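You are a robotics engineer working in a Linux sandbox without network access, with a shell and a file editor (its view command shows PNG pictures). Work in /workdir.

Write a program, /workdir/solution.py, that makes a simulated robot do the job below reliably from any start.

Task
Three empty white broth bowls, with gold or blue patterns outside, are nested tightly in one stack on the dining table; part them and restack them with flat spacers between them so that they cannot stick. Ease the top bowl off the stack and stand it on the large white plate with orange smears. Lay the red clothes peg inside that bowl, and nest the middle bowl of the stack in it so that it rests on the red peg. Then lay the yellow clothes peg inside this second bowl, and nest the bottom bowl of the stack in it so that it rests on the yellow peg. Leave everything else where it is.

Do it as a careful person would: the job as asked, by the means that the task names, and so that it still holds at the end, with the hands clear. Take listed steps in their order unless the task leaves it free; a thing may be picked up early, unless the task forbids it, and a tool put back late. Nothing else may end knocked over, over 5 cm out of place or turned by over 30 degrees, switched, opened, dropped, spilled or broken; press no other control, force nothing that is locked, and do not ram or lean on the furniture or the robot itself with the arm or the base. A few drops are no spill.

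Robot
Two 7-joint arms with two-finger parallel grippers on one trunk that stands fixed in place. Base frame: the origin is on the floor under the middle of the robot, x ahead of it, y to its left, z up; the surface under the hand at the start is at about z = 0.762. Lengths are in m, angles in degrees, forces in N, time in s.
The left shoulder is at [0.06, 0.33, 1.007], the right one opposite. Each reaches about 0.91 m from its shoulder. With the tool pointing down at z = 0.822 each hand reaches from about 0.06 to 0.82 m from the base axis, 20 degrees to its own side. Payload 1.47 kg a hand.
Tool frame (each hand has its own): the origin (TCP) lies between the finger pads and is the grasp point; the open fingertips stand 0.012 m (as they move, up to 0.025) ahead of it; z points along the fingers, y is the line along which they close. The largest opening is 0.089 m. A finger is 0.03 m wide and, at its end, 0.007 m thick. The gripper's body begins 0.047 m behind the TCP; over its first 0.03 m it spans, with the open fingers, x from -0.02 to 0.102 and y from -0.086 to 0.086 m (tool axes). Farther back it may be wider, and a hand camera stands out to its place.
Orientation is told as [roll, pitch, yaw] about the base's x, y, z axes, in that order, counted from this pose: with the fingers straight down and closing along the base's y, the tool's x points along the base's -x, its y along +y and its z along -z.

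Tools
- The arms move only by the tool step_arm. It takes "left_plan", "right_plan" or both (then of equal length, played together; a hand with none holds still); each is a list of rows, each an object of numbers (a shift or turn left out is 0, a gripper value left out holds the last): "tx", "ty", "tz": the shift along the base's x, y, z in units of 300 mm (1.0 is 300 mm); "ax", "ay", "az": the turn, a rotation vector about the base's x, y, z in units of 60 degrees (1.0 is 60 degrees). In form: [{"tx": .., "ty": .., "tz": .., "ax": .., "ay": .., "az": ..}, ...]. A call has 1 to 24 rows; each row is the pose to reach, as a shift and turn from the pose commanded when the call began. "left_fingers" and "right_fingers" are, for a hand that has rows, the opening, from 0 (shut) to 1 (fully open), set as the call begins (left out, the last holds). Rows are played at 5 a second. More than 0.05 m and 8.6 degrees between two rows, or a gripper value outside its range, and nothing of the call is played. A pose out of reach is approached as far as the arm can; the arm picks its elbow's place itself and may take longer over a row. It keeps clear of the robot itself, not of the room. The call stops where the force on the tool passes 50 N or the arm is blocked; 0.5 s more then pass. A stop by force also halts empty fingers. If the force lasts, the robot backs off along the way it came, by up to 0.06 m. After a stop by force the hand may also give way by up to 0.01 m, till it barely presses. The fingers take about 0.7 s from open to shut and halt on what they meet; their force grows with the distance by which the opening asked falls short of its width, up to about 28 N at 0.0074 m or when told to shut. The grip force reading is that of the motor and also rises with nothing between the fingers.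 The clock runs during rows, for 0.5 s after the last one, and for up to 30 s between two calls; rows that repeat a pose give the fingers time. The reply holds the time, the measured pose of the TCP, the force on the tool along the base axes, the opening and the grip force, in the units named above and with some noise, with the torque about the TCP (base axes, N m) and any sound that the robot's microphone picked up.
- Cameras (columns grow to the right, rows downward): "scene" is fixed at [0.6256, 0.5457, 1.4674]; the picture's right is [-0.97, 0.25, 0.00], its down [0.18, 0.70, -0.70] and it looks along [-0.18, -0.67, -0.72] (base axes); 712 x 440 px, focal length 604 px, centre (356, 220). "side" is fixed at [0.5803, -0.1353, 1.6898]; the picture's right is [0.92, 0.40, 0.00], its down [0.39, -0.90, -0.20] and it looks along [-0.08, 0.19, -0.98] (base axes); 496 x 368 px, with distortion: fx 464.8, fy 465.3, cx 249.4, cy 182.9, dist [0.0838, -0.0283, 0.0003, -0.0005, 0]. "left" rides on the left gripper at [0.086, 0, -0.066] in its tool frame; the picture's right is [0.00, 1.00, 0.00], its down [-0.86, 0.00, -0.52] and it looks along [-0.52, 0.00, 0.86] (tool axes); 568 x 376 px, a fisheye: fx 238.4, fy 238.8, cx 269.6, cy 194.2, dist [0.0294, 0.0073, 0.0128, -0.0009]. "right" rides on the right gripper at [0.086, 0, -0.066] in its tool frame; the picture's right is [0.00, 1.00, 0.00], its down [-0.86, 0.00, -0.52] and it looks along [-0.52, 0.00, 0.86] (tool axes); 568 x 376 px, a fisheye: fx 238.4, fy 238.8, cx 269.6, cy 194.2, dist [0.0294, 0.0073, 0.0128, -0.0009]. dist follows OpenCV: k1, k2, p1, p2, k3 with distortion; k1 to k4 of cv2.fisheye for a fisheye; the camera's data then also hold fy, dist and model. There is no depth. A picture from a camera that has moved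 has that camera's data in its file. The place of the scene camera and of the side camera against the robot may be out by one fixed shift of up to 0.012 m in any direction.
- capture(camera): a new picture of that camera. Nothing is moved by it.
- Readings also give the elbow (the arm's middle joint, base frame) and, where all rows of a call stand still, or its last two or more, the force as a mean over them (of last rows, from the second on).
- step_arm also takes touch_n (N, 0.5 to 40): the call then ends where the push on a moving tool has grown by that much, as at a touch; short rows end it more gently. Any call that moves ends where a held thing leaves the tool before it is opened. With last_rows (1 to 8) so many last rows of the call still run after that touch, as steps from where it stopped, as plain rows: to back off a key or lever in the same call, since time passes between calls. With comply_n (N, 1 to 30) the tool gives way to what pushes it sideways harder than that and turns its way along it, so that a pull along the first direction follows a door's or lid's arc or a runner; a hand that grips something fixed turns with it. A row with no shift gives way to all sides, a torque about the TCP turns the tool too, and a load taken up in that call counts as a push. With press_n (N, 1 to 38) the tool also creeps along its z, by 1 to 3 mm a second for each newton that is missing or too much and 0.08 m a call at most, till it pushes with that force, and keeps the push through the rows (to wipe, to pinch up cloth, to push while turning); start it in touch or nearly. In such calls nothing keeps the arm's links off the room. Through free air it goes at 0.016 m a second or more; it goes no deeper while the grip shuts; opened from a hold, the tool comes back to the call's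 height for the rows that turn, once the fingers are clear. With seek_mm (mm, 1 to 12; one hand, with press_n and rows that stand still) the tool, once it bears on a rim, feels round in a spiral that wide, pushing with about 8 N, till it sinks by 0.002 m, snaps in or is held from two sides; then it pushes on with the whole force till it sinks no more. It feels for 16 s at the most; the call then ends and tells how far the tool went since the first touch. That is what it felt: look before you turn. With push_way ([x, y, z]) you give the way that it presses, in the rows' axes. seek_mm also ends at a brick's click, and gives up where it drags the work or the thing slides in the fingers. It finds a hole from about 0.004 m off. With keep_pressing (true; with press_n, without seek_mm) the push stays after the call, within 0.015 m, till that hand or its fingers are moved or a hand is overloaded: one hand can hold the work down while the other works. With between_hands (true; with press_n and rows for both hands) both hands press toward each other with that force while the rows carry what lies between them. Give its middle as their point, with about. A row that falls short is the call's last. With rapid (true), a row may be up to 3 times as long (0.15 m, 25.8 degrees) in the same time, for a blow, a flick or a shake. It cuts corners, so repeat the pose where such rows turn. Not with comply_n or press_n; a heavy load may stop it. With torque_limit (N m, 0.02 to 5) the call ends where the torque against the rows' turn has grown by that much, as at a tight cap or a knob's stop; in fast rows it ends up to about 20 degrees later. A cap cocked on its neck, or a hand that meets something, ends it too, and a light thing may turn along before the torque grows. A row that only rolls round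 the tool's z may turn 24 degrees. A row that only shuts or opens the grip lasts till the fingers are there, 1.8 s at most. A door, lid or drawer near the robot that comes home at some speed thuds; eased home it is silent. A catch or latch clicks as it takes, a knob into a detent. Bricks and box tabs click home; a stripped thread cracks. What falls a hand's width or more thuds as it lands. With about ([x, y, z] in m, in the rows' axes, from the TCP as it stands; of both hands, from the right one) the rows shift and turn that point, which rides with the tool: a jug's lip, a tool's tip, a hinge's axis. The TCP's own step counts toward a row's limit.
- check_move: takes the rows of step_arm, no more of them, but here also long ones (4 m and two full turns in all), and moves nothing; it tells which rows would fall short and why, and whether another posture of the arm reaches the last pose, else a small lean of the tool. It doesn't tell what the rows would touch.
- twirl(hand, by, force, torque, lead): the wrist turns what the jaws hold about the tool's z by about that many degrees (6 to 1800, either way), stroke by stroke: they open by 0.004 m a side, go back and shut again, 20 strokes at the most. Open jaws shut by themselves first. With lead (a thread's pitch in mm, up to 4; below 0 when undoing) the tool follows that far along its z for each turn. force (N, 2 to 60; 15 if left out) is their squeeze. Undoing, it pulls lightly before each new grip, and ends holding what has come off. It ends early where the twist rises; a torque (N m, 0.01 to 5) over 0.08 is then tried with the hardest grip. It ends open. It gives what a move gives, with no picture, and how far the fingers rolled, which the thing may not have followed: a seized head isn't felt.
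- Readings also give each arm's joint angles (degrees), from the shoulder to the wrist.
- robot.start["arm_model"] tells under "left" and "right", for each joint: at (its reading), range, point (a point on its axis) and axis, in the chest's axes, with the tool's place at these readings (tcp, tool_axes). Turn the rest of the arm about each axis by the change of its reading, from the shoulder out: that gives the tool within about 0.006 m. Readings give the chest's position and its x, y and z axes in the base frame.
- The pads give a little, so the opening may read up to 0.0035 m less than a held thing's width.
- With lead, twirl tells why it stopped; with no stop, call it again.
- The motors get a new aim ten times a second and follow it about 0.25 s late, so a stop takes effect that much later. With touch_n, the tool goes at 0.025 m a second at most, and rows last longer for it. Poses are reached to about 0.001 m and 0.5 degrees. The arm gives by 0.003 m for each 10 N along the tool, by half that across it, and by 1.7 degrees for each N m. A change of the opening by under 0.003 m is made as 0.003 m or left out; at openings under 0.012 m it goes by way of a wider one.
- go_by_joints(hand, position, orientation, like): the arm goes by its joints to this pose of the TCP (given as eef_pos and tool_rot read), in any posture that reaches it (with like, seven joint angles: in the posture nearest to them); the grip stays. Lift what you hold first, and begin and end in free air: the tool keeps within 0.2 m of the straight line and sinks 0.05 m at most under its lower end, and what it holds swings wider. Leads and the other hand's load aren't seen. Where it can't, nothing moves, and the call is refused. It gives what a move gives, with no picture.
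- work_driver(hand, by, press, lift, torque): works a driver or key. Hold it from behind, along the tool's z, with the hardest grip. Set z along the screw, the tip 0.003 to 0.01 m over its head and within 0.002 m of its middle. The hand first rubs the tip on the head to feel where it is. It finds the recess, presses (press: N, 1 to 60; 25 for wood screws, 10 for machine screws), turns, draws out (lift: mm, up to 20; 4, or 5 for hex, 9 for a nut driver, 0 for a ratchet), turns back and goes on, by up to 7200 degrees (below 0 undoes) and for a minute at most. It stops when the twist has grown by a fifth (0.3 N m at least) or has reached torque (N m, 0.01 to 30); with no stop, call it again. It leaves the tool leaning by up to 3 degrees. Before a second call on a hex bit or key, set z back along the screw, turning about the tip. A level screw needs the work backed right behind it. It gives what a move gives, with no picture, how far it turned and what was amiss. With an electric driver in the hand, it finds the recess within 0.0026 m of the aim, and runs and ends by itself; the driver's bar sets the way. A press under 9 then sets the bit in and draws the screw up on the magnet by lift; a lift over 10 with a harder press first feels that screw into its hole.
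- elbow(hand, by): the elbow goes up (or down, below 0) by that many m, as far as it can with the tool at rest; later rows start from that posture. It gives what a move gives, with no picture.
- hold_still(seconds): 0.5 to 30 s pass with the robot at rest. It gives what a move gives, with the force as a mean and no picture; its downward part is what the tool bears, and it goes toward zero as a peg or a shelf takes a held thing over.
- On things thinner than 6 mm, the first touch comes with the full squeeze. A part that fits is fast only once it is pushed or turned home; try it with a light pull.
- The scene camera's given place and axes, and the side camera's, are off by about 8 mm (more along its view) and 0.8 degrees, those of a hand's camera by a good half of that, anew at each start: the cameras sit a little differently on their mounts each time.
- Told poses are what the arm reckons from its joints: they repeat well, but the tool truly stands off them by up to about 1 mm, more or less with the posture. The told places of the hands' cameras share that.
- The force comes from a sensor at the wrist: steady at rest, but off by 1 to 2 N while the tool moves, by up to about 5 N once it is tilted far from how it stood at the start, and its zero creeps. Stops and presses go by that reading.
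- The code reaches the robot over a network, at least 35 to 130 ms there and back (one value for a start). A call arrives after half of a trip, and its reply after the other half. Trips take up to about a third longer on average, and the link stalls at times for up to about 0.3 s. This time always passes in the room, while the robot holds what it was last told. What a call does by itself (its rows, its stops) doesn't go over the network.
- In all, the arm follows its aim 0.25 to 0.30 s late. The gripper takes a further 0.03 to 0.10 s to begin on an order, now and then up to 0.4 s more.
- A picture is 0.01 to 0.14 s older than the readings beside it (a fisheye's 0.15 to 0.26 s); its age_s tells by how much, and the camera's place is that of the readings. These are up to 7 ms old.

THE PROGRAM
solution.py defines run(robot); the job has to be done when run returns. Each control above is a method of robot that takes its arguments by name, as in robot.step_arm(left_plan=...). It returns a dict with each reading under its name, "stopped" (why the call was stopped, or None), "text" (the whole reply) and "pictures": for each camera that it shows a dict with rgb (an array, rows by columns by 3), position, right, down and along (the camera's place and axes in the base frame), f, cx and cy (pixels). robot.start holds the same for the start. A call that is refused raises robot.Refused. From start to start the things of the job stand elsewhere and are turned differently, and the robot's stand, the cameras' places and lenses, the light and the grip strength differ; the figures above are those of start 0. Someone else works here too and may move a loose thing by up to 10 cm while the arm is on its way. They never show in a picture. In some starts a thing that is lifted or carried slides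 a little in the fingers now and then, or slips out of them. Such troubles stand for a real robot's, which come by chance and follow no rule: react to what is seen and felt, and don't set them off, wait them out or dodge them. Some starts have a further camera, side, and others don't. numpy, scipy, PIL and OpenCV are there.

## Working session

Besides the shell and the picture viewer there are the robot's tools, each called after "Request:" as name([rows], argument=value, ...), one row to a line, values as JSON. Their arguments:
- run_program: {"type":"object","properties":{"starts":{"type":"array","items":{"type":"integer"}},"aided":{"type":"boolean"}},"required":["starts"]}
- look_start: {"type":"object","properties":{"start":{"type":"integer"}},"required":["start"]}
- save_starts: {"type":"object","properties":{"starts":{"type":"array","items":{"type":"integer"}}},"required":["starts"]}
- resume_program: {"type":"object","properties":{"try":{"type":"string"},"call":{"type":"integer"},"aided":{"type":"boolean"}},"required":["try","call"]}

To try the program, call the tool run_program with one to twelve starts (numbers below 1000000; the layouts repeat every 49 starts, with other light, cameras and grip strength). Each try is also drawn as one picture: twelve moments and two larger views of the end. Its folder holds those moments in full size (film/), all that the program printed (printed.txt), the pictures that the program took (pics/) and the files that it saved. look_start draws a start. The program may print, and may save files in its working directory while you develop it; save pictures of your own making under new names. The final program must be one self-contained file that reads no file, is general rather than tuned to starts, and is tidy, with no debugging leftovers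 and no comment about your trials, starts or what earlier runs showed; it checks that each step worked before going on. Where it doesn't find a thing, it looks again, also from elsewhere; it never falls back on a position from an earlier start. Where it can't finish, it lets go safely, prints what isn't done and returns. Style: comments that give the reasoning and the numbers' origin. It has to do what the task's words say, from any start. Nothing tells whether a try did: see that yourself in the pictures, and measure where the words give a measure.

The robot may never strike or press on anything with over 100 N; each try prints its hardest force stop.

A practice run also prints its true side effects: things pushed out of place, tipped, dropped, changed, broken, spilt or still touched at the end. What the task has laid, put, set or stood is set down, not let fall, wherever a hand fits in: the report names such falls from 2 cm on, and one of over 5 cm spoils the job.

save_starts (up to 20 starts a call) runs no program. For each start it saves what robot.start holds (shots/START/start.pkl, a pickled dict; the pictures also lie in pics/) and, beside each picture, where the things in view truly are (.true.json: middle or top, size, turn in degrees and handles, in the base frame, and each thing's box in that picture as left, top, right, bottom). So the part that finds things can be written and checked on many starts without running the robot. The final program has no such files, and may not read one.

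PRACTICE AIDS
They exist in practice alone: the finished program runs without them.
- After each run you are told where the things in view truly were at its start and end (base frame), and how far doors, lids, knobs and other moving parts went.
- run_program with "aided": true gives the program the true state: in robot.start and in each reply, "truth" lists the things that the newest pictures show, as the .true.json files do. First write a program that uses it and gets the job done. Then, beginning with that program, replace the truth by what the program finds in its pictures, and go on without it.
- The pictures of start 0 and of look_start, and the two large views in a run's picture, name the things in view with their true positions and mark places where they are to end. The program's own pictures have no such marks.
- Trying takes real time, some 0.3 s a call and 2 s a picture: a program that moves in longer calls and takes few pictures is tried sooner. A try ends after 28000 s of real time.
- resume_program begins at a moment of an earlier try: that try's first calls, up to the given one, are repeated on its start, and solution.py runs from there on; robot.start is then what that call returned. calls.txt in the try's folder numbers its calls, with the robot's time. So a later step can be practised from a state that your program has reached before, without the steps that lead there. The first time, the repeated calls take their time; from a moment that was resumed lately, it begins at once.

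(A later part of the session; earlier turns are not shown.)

```bash
cd /workdir && echo == 24; sed 's/ P\[.*//' runs/021_start24/log.txt | grep -v "red e\|yellow e" | cut -c1-200 | sed -n '10,32p'; echo == 30; awk '/DROPPED/{n++} n==2' runs/021_start30/log.txt | sed 's/ P\[.*//; s/stopped in row[^B]*//' | grep -v "red e\|yellow e" | cut -c1-200 | head -50
```

```text
== 24
  69   shut 0.0 [0. 0. 0.]
  69 DROPPED share 0.81 B[610,58,807]t9y-92 B[590,-119,810]t0y-90 B[590,-119,798]t0y-90
  69 TROUBLE dropped on purpose | B[610,58,807]t9y-92 B[590,-119,810]t0y-90 B[590,-119,798]t0y-90
  96 SCENE #9+6 e[-0.4,-0.1,-1.2]t0.3/0 e[-3.1,0.7,-2.6]t6.5/9 plate e[-0.4,0.3,0.5]t0.0/0 mug [750,225] 278 | B[610,58,807]t9y-92 B[590,-119,810]t0y-90 B[590,-119,798]t0y-90
  96 MOVE BOWL step 0
       plan r c-1.7 cl20 lean14 w27 at[561,-2,865] 234.0 -1 0.0085
 116   fit #15 e[6.8,-1.7,-1.6]t6.4/9 s0.48 v0.67
 117   fit #16 e[-4.1,1.9,-0.3]t6.7/9 s0.62 v1.00
 120   fit #17 e[-1.3,2.5,-0.4]t6.4/9 s0.19 v0.64
 122   fit #18 e[-4.5,2.2,-1.5]t6.6/9 s0.51 v0.89
 122 TROUBLE the bowl is no longer where it was seen | B[610,58,807]t9y-92 B[590,-119,810]t0y-90 B[590,-119,798]t0y-90
 150 SCENE #19+6 e[-0.4,0.2,-1.0]t0.2/0 e[-2.9,0.6,-2.5]t7.1/9 plate e[-0.2,0.5,0.5]t0.0/0 mug [749,225] 278 | B[610,58,807]t9y-92 B[590,-119,810]t0y-90 B[590,-119,798]t0y-90
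 150 MOVE BOWL step 0
       plan r c-1.9 cl20 lean13 w27 at[561,-1,865] 234.0 1 0.0085
 170   fit #25 e[1.2,0.6,-1.3]t7.2/9 s0.52 v0.69
 173   fit #26 e[-1.6,0.3,-1.7]t7.1/9 s0.38 v0.67
 175   fit #27 e[-4.4,2.5,-1.1]t7.3/9 s0.54 v0.89
 175 TROUBLE the bowl is no longer where it was seen | B[610,58,807]t9y-92 B[590,-119,810]t0y-90 B[590,-119,798]t0y-90
 203 SCENE #28+6 e[-0.4,0.1,-1.2]t0.3/0 e[-2.8,0.6,-2.2]t6.0/9 plate e[-0.3,0.3,0.5]t0.0/0 mug [750,224] 278 | B[610,58,807]t9y-92 B[590,-119,810]t0y-90 B[590,-119,798]t0y-90
 203 MOVE BOWL step 0
       plan r c0.6 cl24 lean17 w27 at[531,39,861] 198.0 -1 0.0085
 223   fit #34 e[2.2,-2.5,-0.5]t6.0/9 s0.45 v0.67
 226   fit #35 e[2.1,-2.2,-0.4]t6.0/9 s0.39 v0.62
== 30
 420 DROPPED share 0.90 B[611,103,802]t0y-122 B[610,99,824]t1y-85 B[588,-121,798]t0y-88
 420 TROUBLE dropped on purpose | B[611,103,802]t0y-122 B[610,99,824]t1y-85 B[588,-121,798]t0y-88
 446 SCENE #50+6 e[-1.6,0.0,-1.0]t0.5/0 e[-1.8,1.3,-1.1]t1.1/1 plate e[-1.2,0.8,0.5]t0.0/0 mug [749,225] 279 | B[611,103,802]t0y-122 B[610,99,824]t1y-85 B[588,-121,798]t0y-88
       red None None
 446 MOVE BOWL step 2
       plan r c1.5 cl17 lean19 w27 at[560,35,876] 234.0 -1 0.0085
 466   fit #56 e[4.8,-0.0,0.9]t1.3/1 s0.69 v0.64
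 469   fit #57 e[1.4,1.3,1.9]t1.2/1 s0.71 v0.64
 472   shut 0.0057 [ 0.3 -0.2 -0.1]
 475   fit #58 e[7.9,0.0,0.8]t1.3/2 s0.66 v0.64
 480   shut 0.0071 [ 0.1 -0.3  0.2]
 484   taken w 0.0071 F [ 0.4 -0.3 -2.1] rib 244.0
 485   fit #59 e[2.8,0.8,-0.4]t0.1/1 s0.98 v0.57
       to r c0.5 cl24 lean19 w27 at[538,-188,859]
 491   carried z 0.937 w 0.0053 B[613,106,802]t0y-124 B[584,-123,883]t4y-100 B[588,-121,798]t0y-88
 492   fit #60 e[-19.9,-25.1,16.7]t7.1/4 s0.75 v0.48
 492   fit #60 e[1.9,-1.0,0.5]t3.5/4 s0.91 v0.58
 496   fit #61 e[1.5,0.0,0.3]t0.2/1 s0.90 v0.58
 499   ! right [537,-186,871] [ 0.9  0.1 -0.6] B[613,106,802]t0y-124 B[586,-121,819]t1y-100 B[587,-121,799]t1y-88
 499 TROUBLE the right hand didn't get where it was sent (B[613,106,802]t0y-124 B[586,-121,819]t1y-100 B[587,-121,799]t1y-88
 500   ! right [537,-186,870] [ 1.2 -0.5 -0.7] B[613,106,802]t0y-124 B[586,-121,819]t1y-100 B[587,-121,799]t0y-89
 528 SCENE #62+6 e[-1.0,-0.6,-1.8]t1.4/1 e[-1.4,0.5,-1.2]t0.7/0 plate e[-1.2,0.8,0.5]t0.0/0 mug [749,224] 279 | B[613,106,802]t0y-124 B[586,-121,819]t1y-101 B[587,-122,798]t0y-89
 528 MOVE BOWL step 2
       plan l c1.8 cl14 lean19 w27 at[508,-96,871] 162.0 1 0.0085
 549   fit #68 e[2.8,1.5,-0.7]t1.2/1 s0.74 v0.69
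 552   fit #69 e[3.0,1.5,-0.0]t1.1/1 s0.95 v0.64
 556   shut 0.0032 [ 0.4  0.1 -0.1]
 559   fit #70 e[3.2,2.2,0.4]t1.4/2 s0.66 v0.72
 564   shut 0.0 [0.4 0.2 0.1]
 565 TROUBLE the fingers didn't shut on one rim | B[613,106,802]t0y-124 B[588,-133,810]t1y-106 B[588,-133,798]t0y-106
 590 SCENE #71+6 e[-1.8,-1.0,-1.7]t0.7/1 e[-1.3,0.6,-1.0]t0.8/0 plate e[-1.2,0.6,0.5]t0.0/0 mug [749,224] 279 | B[613,106,802]t0y-124 B[588,-133,810]t1y-106 B[588,-133,798]t0y-106
 590 MOVE BOWL step 2
       plan l c1.4 cl24 lean20 w27 at[586,-52,861] 90.0 -1 0.0085
 610   fit #77 e[-1.6,-0.4,-0.8]t0.1/1 s0.93 v0.68
 613   fit #78 e[-1.6,-0.9,-0.5]t0.1/1 s0.91 v0.64
 616   shut 0.0032 [ 1.3 -0.4  0.4]
 618   fit #79 e[-1.6,-0.3,-0.8]t0.1/0 s0.93 v0.64
 623   shut 0.008 [ 1.3 -0.4  0. ]
 626   taken w 0.008 F [-0.3  0.  -2.9] rib 72.0
 627   fit #80 e[-0.6,1.2,-0.3]t0.2/1 s0.98 v0.59
       to l c0.1 cl20 lean20 w27 at[660,173,874]
 632   ! left [630,34,941] [-0.2 -0.2 -0.2] B[615,121,802]t0y-119 B[592,-28,810]t11y-116 B[582,-86,817]t62y-132
 632 TROUBLE the load slipped out of the fingers | B[615,121,802]t0y-119 B[592,-28,810]t11y-116 B[582,-86,817]t62y-132
 658 SCENE #81+6 e[-1.7,1.0,-1.8]t0.9/0 e[-1.9,0.2,-1.4]t10.0/11 plate e[-1.2,0.8,0.5]t0.0/0 mug [749,224] 279 | B[615,121,802]t0y-119 B[592,-28,810]t11y-116 B[582,-86,817]t62y-132
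 658 TROUBLE a bowl lies askew | B[615,121,802]t0y-119 B[592,-28,810]t11y-116 B[582,-86,817]t62y-132
 685 SCENE #81+11 e[-1.8,0.5,-1.4]t10.3/11 e[-1.7,1.0,-1.5]t0.8/0 plate e[-1.2,0.9,0.5]t0.0/0 mug [749,225] 279 | B[615,121,802]t0y-119 B[592,-28,810]t11y-116 B[582,-86,817]t62y-132
 685 MOVE BOWL step 2
       plan r c2.2 cl14 lean21 w27 at[607,-106,858] 288.0 1 0.012
 722   ! right [605,-116,920] [ 0.6 -0.5  1.3] B[615,121,802]t0y-119 B[592,-28,810]t11y-116 B[582,-86,817]t62y-132
 722 TROUBLE the right hand didn't get where it was sent (B[615,121,802]t0y-119 B[592,-28,810]t11y-116 B[582,-86,817]t62y-132
```

```bash
cd /workdir && ls && wc -l src/*.py dev/*.py && cat src/a_head.py
```

```text
dev
pics
runs
shots
solution.py
src
src_v1
src_v2
src_v3
start0
   158 src/a_head.py
   227 src/b_geom.py
   469 src/c_vision.py
   402 src/d_plan.py
   149 src/e_drive.py
   397 src/f_job.py
    24 dev/aid.py
    21 dev/ba.py
    59 dev/base.py
     6 dev/build.py
    59 dev/cal1.py
    24 dev/cal2.py
    20 dev/cam.py
    16 dev/close.py
    71 dev/dbg.py
    16 dev/drop.py
    19 dev/e1.py
    21 dev/e2.py
    19 dev/e3.py
    76 dev/e4.py
    25 dev/e5.py
    29 dev/kin.py
     9 dev/lib_dev.py
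     9 dev/mont.py
    48 dev/offl.py
    15 dev/pinches.py
    62 dev/reach.py
    24 dev/shots.py
    18 dev/t1.py
    18 dev/v3.py
    28 dev/vis.py
    21 dev/x1.py
    39 dev/x2.py
    31 dev/x3.py
  2629 total
"""Part three nested bowls and restack them on the plate with a clothes peg between each pair.

Everything is found with the two hand cameras. Each grasp is picked from many
candidates by reach and by clearance from what stands round it, and each step
is checked by sight, grip width and wrist force before the next one begins.
Lengths are in m and forces in N; angles are in radians unless marked.
"""
import heapq
from collections import namedtuple
from contextlib import suppress
from dataclasses import dataclass, field, replace
from functools import lru_cache

import cv2
import numpy as np
from scipy.ndimage import distance_transform_edt, gaussian_filter, map_coordinates
from scipy.optimize import least_squares
from scipy.spatial.transform import Rotation

HANDS = ("left", "right")
UP = np.array([0.0, 0.0, 1.0])
DOWNWARD = np.diag([-1.0, 1.0, -1.0])   # tool axes at roll = pitch = yaw = 0
TABLE = 0.762                           # height of the table top, as given

# Sizes of the things.
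BOWL_R, BOWL_H = 0.080, 0.073
BOWL_FLOOR = 0.008                      # inner floor above the foot
BOWL_WALL = ((0.0, 0.004), (0.031, 0.004), (0.042, 0.011), (0.051, 0.020), (0.062, 0.034),
             (0.071, 0.051), (0.0765, 0.069))   # (radius, height) of the wall's middle
BOWL_THICK = 0.008                      # as the fingers read it at a rib; the flats between the ribs read 0.003
RIBS = np.radians(36)                   # the wall has ten sides; bowls nest deepest rib in rib
BOWL_WEIGHT = 2.75
NESTED = 0.011                          # rim to rim, bowl in bowl
SPACED = 0.022                          # rim to rim with a peg between
ASKEW = np.radians(8)                   # a bowl that leans more than this is not seated
PLATE_R, PLATE_H, PLATE_FLOOR = 0.100, 0.019, 0.004
MUG_R, MUG_FOOT, MUG_H = 0.043, 0.036, 0.105
MUG_HANDLE = 0.080                      # the handle's reach from the mug's axis
PEG_L, PEG_W, PEG_H = 0.072, 0.014, 0.009
LOW_H = 0.022                           # saucer, platter rim, spoon and remote control

# The gripper.
JAW_MAX = 0.089
FINGER_HALF, FINGER_THICK = 0.015, 0.0075

# The part of the base frame that is searched and mapped, in square cells.
AREA_X, AREA_Y, CELL = (0.20, 1.04), (-0.50, 0.56), 0.002
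FAR = 0.07                              # more than the largest sphere of the arm plus an ample clearance


class Trouble(Exception):
    """A step can't be done, or didn't work."""


def unit(v):
    v = np.asarray(v, float)
    return v / np.maximum(np.linalg.norm(v, axis=-1, keepdims=True), 1e-12)


def level(angle):
    """The horizontal unit vector with that heading."""
    angle = np.asarray(angle, float)
    return np.stack([np.cos(angle), np.sin(angle), np.zeros_like(angle)], -1)


def wrapped(angle, period=2 * np.pi):
    return (angle + period / 2) % period - period / 2


def turn(vector):
    return Rotation.from_rotvec(vector).as_matrix()


def turn_between(start, end):
    """The rotation vector, in base axes, that takes the axes `start` to the axes `end`."""
    return Rotation.from_matrix(end @ np.swapaxes(start, -1, -2)).as_rotvec()


def swing(a, b):
    """The smallest rotation that takes the unit vector a to the unit vector b."""
    axis = np.cross(a, b)
    return turn(unit(axis) * np.arctan2(np.linalg.norm(axis), a @ b))


def tool_axes(heading, lean=0.0, roll=0.0):
    """Tool axes with the camera on the `heading` side, the fingers leaning toward that side
    by `lean`, and rolled about the tool's x by `roll`."""
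    angles = np.stack(np.broadcast_arrays(np.asarray(heading) + np.pi, lean, roll), -1)
    return Rotation.from_euler("ZYX", angles).as_matrix() @ DOWNWARD


def combinations(*values):
    return [g.ravel() for g in np.meshgrid(*values, indexing="ij")]


def gap(a, b):
    """Horizontal distance."""
    return np.linalg.norm(np.asarray(a)[..., :2] - np.asarray(b)[..., :2], axis=-1)


def line_gap(points, origin, heading, begin, end):
    """Horizontal distance from a stretch of the line through `origin` with that heading."""
    along = np.clip((points - origin) @ level(heading), begin, end)
    return gap(points, origin + along[..., None] * level(heading))


def area_points(z, step=CELL, margin=0.0):
    x, y = np.meshgrid(*(np.arange(low - margin, high + margin, step) for low, high in (AREA_X, AREA_Y)), indexing="ij")
    return np.stack([x, y, np.full_like(x, z)], -1)


def area_value(grid, points):
    i = np.rint((points[..., 0] - AREA_X[0]) / CELL).astype(int)
    j = np.rint((points[..., 1] - AREA_Y[0]) / CELL).astype(int)
    return grid[np.clip(i, 0, grid.shape[0] - 1), np.clip(j, 0, grid.shape[1] - 1)]


@dataclass(eq=False)
class Ring:
    """The rim of a bowl, of the plate or of the mug."""
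    centre: np.ndarray
    axis: np.ndarray = field(default_factory=UP.copy)

    @property
    def tilt(self):
        return np.arccos(np.clip(self.axis[2], -1, 1))

    @property
    def askew(self):
        return self.tilt > ASKEW

    def outward(self, angle):
        return level(angle) @ swing(UP, self.axis).T

    def raised(self, height):
        return Ring(self.centre + height * self.axis, self.axis)

    def lifted(self):
        """The rim made level 0.02 over its highest point. A bowl is nearly a half sphere about its
        rim's middle, so it turns there without pushing on what it lies in."""
        return Ring(self.centre + (0.02 + BOWL_R * np.sin(self.tilt)) * UP)

    def carried(self, start, end):
        """The rim after it has ridden with the tool from one pose to another."""
        rotation = end.axes @ start.axes.T
        return Ring(end.at + rotation @ (self.centre - start.at), rotation @ self.axis)


Peg = namedtuple("Peg", "centre heading")
Pose = namedtuple("Pose", "at axes")


def between(start, end, step):
    """Evenly spaced poses after `start` up to `end`; a row may turn by 8.6 degrees at most."""
    rotation = turn_between(start.axes, end.axes)
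    count = max(np.linalg.norm(end.at - start.at) / step, np.linalg.norm(rotation) / np.radians(7), 1)
    return [Pose(start.at + share * (end.at - start.at), turn(share * rotation) @ start.axes)
            for share in np.linspace(0, 1, int(np.ceil(count)) + 1)[1:]]
```

```bash
cd /workdir && cat src/f_job.py
```

```text
# ---------------------------------------------------------------- the job

PEGS = ("red", "yellow")
STEPS = ("stand the top bowl on the plate", "lay the red peg in the first bowl",
         "nest the middle bowl on the red peg", "lay the yellow peg in the second bowl",
         "nest the bottom bowl on the yellow peg")
ROUNDS = 30                             # looks at the table: five steps, a few slides of a peg, and mishaps


def other_hand(hand):
    return HANDS[hand == HANDS[0]]


def kind_of(rim):
    return TIPPED if rim.askew else BOWL


def nested_count(rim):
    """How many bowls are nested on the table under a rim of that height."""
    return 1 + int(round((rim.centre[2] - TABLE - BOWL_H) / NESTED))


def stack_rim(centre, count):
    return Ring(np.r_[centre[:2], TABLE + BOWL_H + (count - 1) * NESTED])


def seat_on(plate, under):
    """Where the next bowl's rim belongs: over the plate, or over the rim of the bowl with the peg."""
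    return Ring(under.centre + SPACED * UP if under else plate.centre + (PLATE_FLOOR + BOWL_H - PLATE_H) * UP)


def is_seated(rim, plate, under):
    """Without the peg a rim would be 0.011 lower; a peg on its narrow side lifts it by 0.005 more."""
    off = rim.centre - seat_on(plate, under).centre
    if under:
        return np.hypot(*off[:2]) < 0.012 and -0.0055 < off[2] < 0.009 and not rim.askew
    return np.hypot(*off[:2]) < 0.025 and abs(off[2]) < 0.005 and rim.tilt < np.radians(4)


class Job:
    """Works from what the table shows: each round looks at it afresh and does the step that is due,
    so a thing that was moved or has slipped is simply found and taken again."""

    def __init__(self, robot):
        self.driver = Driver(robot)
        self.eyes = Eyes(self.driver)
        self.pile = []                  # rims of the bowls that are seated on the plate, the lowest first
        self.stack = None               # top rim of the stack as it was last seen standing
        self.strangers = []             # other rims of a bowl's size that were there from the start
        self.rib = -np.pi / 2           # heading of a rib of the stack: a mere guess, till one is felt
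        self.pile_rib = None
        self.set_down = False           # whether the bowl that was taken last was set on its seat, not dropped
        self.lays = dict.fromkeys(PEGS, 0)
        self.step = 0                   # index in STEPS of what is due
        self.way = ()                   # places along the bowls' way, near which one that slips comes to lie
        self.tried = []                 # grasps that were begun since the last step that worked
        self.in_hand = None             # a pose of the hand with the rim that it then held

    def advance(self):
        """Look, from more viewpoints if something is missing, and do what is due. False when nothing is."""
        views = []
        for viewpoints in TOURS:
            views += self.eyes.tour(viewpoints)
            try:
                action = self.due(views, insist=viewpoints is not TOURS[-1])
                break
            except Trouble:
                if viewpoints is TOURS[-1]:
                    raise
        if action:
            action()
        self.tried.clear()
        return bool(action)

    def due(self, views, insist):
        scene = replace(find_scene(views, () if insist else self.way), tried=tuple(self.tried))
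        if not scene.plate or not (self.stack or is_smeared(views, scene.plate)):
            raise Trouble("the plate isn't in sight")
        if insist and not scene.mug:
            raise Trouble("the mug, which the hands have to avoid, isn't in sight")
        if insist and any(rim.askew for rim in scene.bowls):
            raise Trouble("a bowl lies askew")
        bowl = self.sort_bowls(scene)
        count = len(self.pile)
        if count == 3:
            self.step = len(STEPS)
            return None

        pegs = {colour: find_peg(views, scene, colour) for colour in PEGS[max(count - 1, 0):]}
        scene.low, scene.bare = map_table(views, scene, [peg for peg in pegs.values() if peg])
        top = self.pile[-1] if count else None
        if top and top not in scene.bowls:          # a slipped bowl lies on it
            scene.bowls += (top,)
        elif top:
            colour, self.step = PEGS[count - 1], 2 * count - 1
            peg = pegs.pop(colour)
            if not peg:
                raise Trouble(f"the {colour} peg isn't in sight")
            # A peg is laid and seen to within 0.003 each; the limit grows, so that it isn't laid anew for ever.
            if gap(peg.centre, top.centre) > 0.006 + 0.002 * self.lays[colour]:
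                for other in filter(None, pegs.values()):
                    scene = scene.with_peg(other)
                return lambda: self.move_peg(scene, colour, peg, top)
        self.step = 2 * count
        return lambda: self.move_bowl(scene, bowl, top)

    def sort_bowls(self, scene):
        """Bring the pile and the stack up to date with the rims that are seen; gives the next bowl's rim."""
        if not self.stack:
            stacks = [rim for rim in scene.bowls if nested_count(rim) == 3]
            if not stacks:
                raise Trouble("the stack of three bowls isn't in sight")
            self.stack = min(stacks, key=lambda rim: gap(rim.centre, scene.plate.centre))
            self.strangers = [rim for rim in scene.bowls if rim is not self.stack]
        loose = [rim for rim in scene.bowls if all(gap(rim.centre, other.centre) > 0.02 for other in self.strangers)]

        # A rim over the plate hides the bowls under it, which are taken to be as they were.
        pile, over_plate = [], [rim for rim in loose if gap(rim.centre, scene.plate.centre) < 0.06]
        for rim in sorted(over_plate, key=lambda rim: rim.centre[2]):
            pile = [old for old in pile or self.pile if old.centre[2] < rim.centre[2] - 0.006]
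            known = any(abs(rim.centre[2] - old.centre[2]) < 0.004 for old in self.pile)
            if (known and not rim.askew and gap(rim.centre, scene.plate.centre) < 0.035
                    or self.set_down and is_seated(rim, scene.plate, pile[-1] if pile else None)):
                pile.append(rim)
                loose.remove(rim)

        left, bowl = 3 - len(pile), None
        if left:
            loose.sort(key=lambda rim: gap(rim.centre, self.stack.centre))
            standing = (loose and loose[0].tilt < np.radians(3) and nested_count(loose[0]) <= left
                        and gap(loose[0].centre, scene.plate.centre) > 0.11)
            if not loose or standing and nested_count(loose[0]) + len(loose) <= left:
                raise Trouble("not all bowls are in sight")

            # Of bowls that lie apart, the one that was on its way is farthest from where the stack stood.
            bowl = loose[0] if standing and nested_count(loose[0]) == left else loose[:left][-1]
            self.stack = loose[0] if standing else self.stack
        self.pile = pile
        return bowl

    def hover(self, plan):
        """Bring the hand over the planned grasp, with the planned opening."""
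        self.tried.append(Pose(plan.at, plan.axes))
        self.driver.jump(plan.hand, hovering(plan.at), plan.axes, plan.joints)
        self.driver.jaws(plan.hand, plan.width)

    # ------------------------------------------------------------ bowls

    def move_bowl(self, scene, rim, under):
        """Take the bowl to its seat. One that lies askew on that seat may have knocked the peg aside,
        so it goes back where it came from, and the next look shows how the peg lies."""
        standing, below = rim is self.stack, 2 - len(self.pile)
        home, rest = stack_rim(self.stack.centre, below + 1), stack_rim(self.stack.centre, below) if below else None
        rim, scene = home if standing else rim, scene.without(rim, self.stack)
        scene.bowls += (rest,) * bool(rest)
        back = under and gap(rim.centre, under.centre) < BOWL_R / 2
        seat, rib = (home, self.rib) if back else (seat_on(scene.plate, under), self.pile_rib if under else self.rib)

        # In the stack the next rim is 0.011 lower, and the fingertips have to stay above it.
        depth = 0.0085 if nested_count(rim) > 1 and not rim.askew else 0.012
        plan = Planner(self.driver.arms, scene).bowl_grasp(rim, seat, (self.rib, rib), depth)
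        if not plan:
            raise Trouble("no hand can take the bowl and set it down")
        self.set_down, self.way = False, np.linspace(home.centre, scene.plate.centre, 3)
        felt = self.take_bowl(scene.without_nest(rim), plan, rim)
        self.rib = felt if standing else self.rib
        self.pile_rib = self.pile_rib if under else felt
        try:
            if not back:
                self.set_bowl(plan.hand, scene, seat, self.pile_rib, under)
                self.set_down = True
        finally:
            if not self.set_down and self.holds(plan.hand):     # both hands have to be free to look
                self.set_bowl(plan.hand, scene, home, self.rib, rest, strict=False)

    def holds(self, hand):
        return 0.002 < self.driver.width(hand) < PEG_W + 0.004

    def check_bowl(self, hand, rim):
        """Make sure that a bowl is still there: close up or, where that shows white on white, from the other hand."""
        for name, least in ((hand, 0.42), (other_hand(hand), SURE)):
            seen, support, sight = fit_ring([self.eyes.view(name)], kind_of(rim), rim, (6, 4, 2), **STANDING)
            if support > least and sight > 0.3 and gap(seen.centre, rim.centre) < 0.007:
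                return
        raise Trouble("the bowl is no longer where it was seen")

    def take_bowl(self, scene, plan, rim):
        """Pinch the rim and ease the bowl up. Gives the heading of the rib that is pinched."""
        driver, hand, (angle, flip, depth) = self.driver, plan.hand, plan.hold
        self.hover(plan)
        for back in (0.035, 0):
            driver.creep(hand, plan.at - back * plan.axes[:, 2])
            self.check_bowl(hand, rim)

        # On a flat of the wall the bowl would sag and slip, so feel for a rib. Shutting beside one pushes
        # the hand toward it; shutting on the next bowl as well pulls the hand down.
        for tries_left in range(4, -1, -1):
            driver.rest()
            empty, grip = driver.force(hand), driver.pose(hand)
            driver.jaws(hand, 0)
            push, width = driver.force(hand) - empty, driver.width(hand)
            double = width > BOWL_THICK + 0.0017 or push[2] < -1.6 and nested_count(rim) > 1 and rim.tilt == 0
            if self.holds(hand) and not double and (width > BOWL_THICK - 0.0012 or tries_left < 2):
                break
            missed = not self.holds(hand)
            driver.jaws(hand, plan.width)
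            if missed or not tries_left:
                raise Trouble("the fingers didn't shut on one rim")
            seen, support, _ = fit_ring([self.eyes.view(hand)], kind_of(rim), rim, (12, 8, 5, 3, 2), **STANDING)
            rim = Ring(np.r_[seen.centre[:2], rim.centre[2]], rim.axis) if support > SURE else rim
            step = np.interp(width, [0.0033, 0.0067], [RIBS / 2, RIBS / 5]) * (not double)
            step *= 1 if push @ rim.outward(angle + np.pi / 2) > 0 else -1
            angles, depth = angle + np.array([step, step - np.sign(step) * RIBS, 0]), depth - 0.0015 * double
            poses = rim_poses(rim, angles, flip, depth)
            costs = Planner(driver.arms, scene).rate(hand, *poses, plan.width, posture=driver.joints(hand))[0]
            best = np.argmin(costs + [0, 3, 6])
            angle = angles[best]
            driver.creep(hand, poses.at[best], poses.axes[best])

        self.in_hand = grip, rim
        driver.shift(hand, 0.02 * UP, step=0.003)
        if rim.askew and self.holds(hand):
            driver.glide(hand, *rim_poses(rim.lifted(), angle, flip, depth), step=0.003)
        driver.rest()
        if self.holds(hand) and empty[2] - driver.force(hand)[2] > 1.4 * BOWL_WEIGHT:
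            raise Trouble("the next bowl came up with it")
        return angle

    def held_rim(self, hand, view=None):
        """Where the held bowl's rim is now; it may have slid in the fingers since it was last seen."""
        if not self.holds(hand):
            raise Trouble("the bowl slipped out of the fingers")
        view = view or self.eyes.view(hand)
        pose, (then, rim) = self.driver.pose(hand), self.in_hand
        guess = rim.carried(then, pose)
        rim, support, _ = fit_ring([view], BOWL, guess, (8, 5, 3, 2), 0.005, 0.05)
        if support < 0.85:
            rough = rough_ring([view], guess, pose.at + 0.02 * pose.axes[:, 2], 0.004, 0.15)
            other, better, _ = fit_ring([view], BOWL, rough, (5, 3, 2), 0.005, 0.05)
            rim, support = (other, better) if better > support + 0.08 else (rim, support)
        rim = rim if support > SURE else guess
        self.in_hand = pose, rim
        return rim

    def set_bowl(self, hand, scene, seat, rib, under, strict=True):
        """Carry the held bowl over and set it down. If strict, let go only where it sits as it should."""
        driver = self.driver
        rim, pose = self.held_rim(hand), driver.pose(hand)
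        plan = Planner(driver.arms, scene.without(under)).bowl_drop(hand, driver.joints(hand), pose, rim, seat, rib)
        centres, radii = bowl_spheres(rim)
        self.carry(hand, scene, plan, ((centres - pose.at) @ pose.axes, radii), 0.015)

        view = self.eyes.view(hand)
        rim = self.held_rim(hand, view)
        if strict:
            seat = self.check_seat(hand, scene, under, rim, view)
        for height in (0.025, 0.007):
            pose, levelling = driver.pose(hand), swing(rim.axis, UP)
            at, axes = seat.centre + levelling @ (pose.at - rim.centre), levelling @ pose.axes
            driver.glide(hand, at + max(rim.centre[2] - seat.centre[2], height) * UP, axes, step=0.005)
            driver.creep(hand, at + height * UP, axes)
            if height > 0.01:
                rim = self.held_rim(hand)
        high = driver.touch_down(hand, at[2], BOWL_WEIGHT + 0.3)
        if not self.holds(hand):
            raise Trouble("the bowl slipped out of the fingers")
        if strict and not -0.0055 < high < 0.009:
            raise Trouble("the bowl didn't come to rest at the right height")
        driver.jaws(hand, RIM_OPENING)
        driver.shift(hand, -0.03 * axes[:, 2], step=0.01)

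    def check_seat(self, hand, scene, under, held, view):
        """See from above, and from where the other hand waits, that the seat is still there."""
        views = [view, self.eyes.view(other_hand(hand))]
        for each in views:
            each.cover(scene.mug, scene.handle, (*scene.without(under).bowls, held))
        kind, ring = (BOWL, under) if under else (PLATE, scene.plate)
        seen, support, sight = fit_ring(views, kind, ring, **STANDING)
        if sight > 0.25 and (support < 0.5 or gap(seen.centre, ring.centre) > 0.006):
            raise Trouble("the bowl's seat is no longer where it was seen")
        ring = seen if sight > 0.25 else ring
        return seat_on(ring, None) if not under else seat_on(None, ring)

    def carry(self, hand, scene, plan, load, step):
        """Lift the load and take it to above the planned pose."""
        driver = self.driver
        route = plan and Planner(driver.arms, scene).route(
            hand, driver.joints(hand), driver.pose(hand), Pose(plan.at, plan.axes), driver.width(hand), load, step)
        if not route:
            raise Trouble("there is no clear way for the load")
        for poses in (between(driver.pose(hand), route[0], step), route[1:]):
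            driver.play(hand, poses)
            if not self.holds(hand):
                raise Trouble("the load slipped out of the fingers")
            driver.expect(hand, poses[-1].at, 0.006)

    # ------------------------------------------------------------ pegs

    def move_peg(self, scene, colour, peg, bowl):
        """Bring the peg a stage nearer to lying in the bowl: slide it to where it can be pinched, set
        it aside where it can be pinched more upright, or lay it in."""
        planner = PegPlanner(self.driver.arms, scene, bowl)
        plan, lay = planner.move(peg)
        if not plan or plan.cost > EASY:
            drag = planner.drag(peg, plan.cost if plan else np.inf)
            if drag:
                return self.slide_peg(*drag)
        if not plan:
            raise Trouble("no hand can take the peg and lay it down")
        grip = self.take_peg(plan)
        line = plan.point + (np.linspace(-0.5, 0.5, 7) * PEG_L - plan.hold.ahead)[:, None] * level(plan.hold.heading)
        load = (line - grip.at) @ grip.axes, np.full(len(line), 0.008)
        try:
            self.lay_peg(scene, lay, load, colour, bowl if gap(lay.point, bowl.centre) < 0.01 else None)
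        except Trouble:
            if self.holds(plan.hand):   # put it back, so that both hands are free to look
                self.lay_peg(scene, replace(plan, at=grip.at), load, colour, None)
            raise

    def feel_down(self, plan, height, deeper=0.005):
        """Bring the fingertips down on what is due at that height of the TCP. Gives the true height."""
        driver, hand = self.driver, plan.hand
        self.hover(plan)
        driver.creep(hand, np.r_[plan.at[:2], height + 0.014])
        high = driver.touch_down(hand, height, 2)
        if not -deeper < high < 0.005:
            raise Trouble("the peg is no longer where it was seen")
        return height + high

    def slide_peg(self, plan, slide):
        self.feel_down(plan, plan.at[2])
        self.driver.shift(plan.hand, slide, step=0.005, press_n=3, push_way=[0, 0, -1])

    def take_peg(self, plan):
        """Feel for the surface beside the peg, then pinch it with the fingertips 0.001 over that.
        In a bowl the peg bridges the floor, which then lies deeper."""
        driver, hand = self.driver, plan.hand
        advance = (fingertip(PEG_W) - fingertip(plan.width)) * -plan.axes[2, 2]
        height = self.feel_down(plan, plan.at[2] - advance, deeper=0.009) + advance
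        driver.glide(hand, np.r_[plan.at[:2], height + 0.001], plan.axes)
        driver.jaws(hand, 0)
        if not self.holds(hand):
            driver.jaws(hand, plan.width)
            raise Trouble("the fingers didn't shut on the peg")
        return driver.pose(hand)

    def lay_peg(self, scene, plan, load, colour, bowl):
        """Carry the held peg over and lay it down, in the bowl if one is given."""
        driver, hand, at = self.driver, plan.hand, plan.at
        self.carry(hand, scene, plan, load, 0.025)
        if bowl:
            views = [self.eyes.view(hand), self.eyes.view(other_hand(hand))]
            seen, support, sight = fit_ring(views, BOWL, bowl, **STANDING)
            if sight > 0.4 and (support < 0.5 or gap(seen.centre, bowl.centre) > 0.007):
                raise Trouble("the bowl is no longer where it was seen")

            # Off the middle one end would ride up the floor, and the next bowl would lean on it.
            pose = driver.pose(hand)
            back, end = pose.at + load[0][[0, -1]] @ pose.axes.T
            along = unit(end - back)
            at = at - np.clip(peg_overhang(views[0], colour, end, along), -0.009, 0.009) * along * [1, 1, 0]
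            self.lays[colour] += 1
        driver.creep(hand, at + 0.016 * UP, plan.axes)
        high = driver.touch_down(hand, at[2], 1.5)
        if not self.holds(hand):
            raise Trouble("the peg slipped out of the fingers")
        if bowl and not -0.007 < high < 0.016:
            raise Trouble("the peg didn't come to rest at the right height")
        driver.jaws(hand, RELEASE)

    def let_go(self):
        """Lower whatever is still held till it rests on something, and open the fingers only then."""
        for hand in filter(self.holds, HANDS):
            self.driver.glide(hand, np.r_[self.driver.pose(hand).at[:2], TABLE], step=0.004, touch_n=4)
            self.driver.jaws(hand, RIM_OPENING)


def run(robot):
    job, mishaps = Job(robot), 0
    for _ in range(ROUNDS):
        try:
            if not job.advance():
                print("Done: the three bowls stand on the plate with a peg between each pair.")
                return
            mishaps = 0
        except (Trouble, robot.Refused) as trouble:
            print(f"While trying to {STEPS[job.step]}: {trouble}.")
            job.let_go()
            mishaps += 1
            if mishaps == 5:
                break
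    print("Not done: " + "; ".join(STEPS[job.step:]) + ".")
    for hand in HANDS:
        with suppress(Trouble, robot.Refused):
            job.eyes.withdraw(hand)
```

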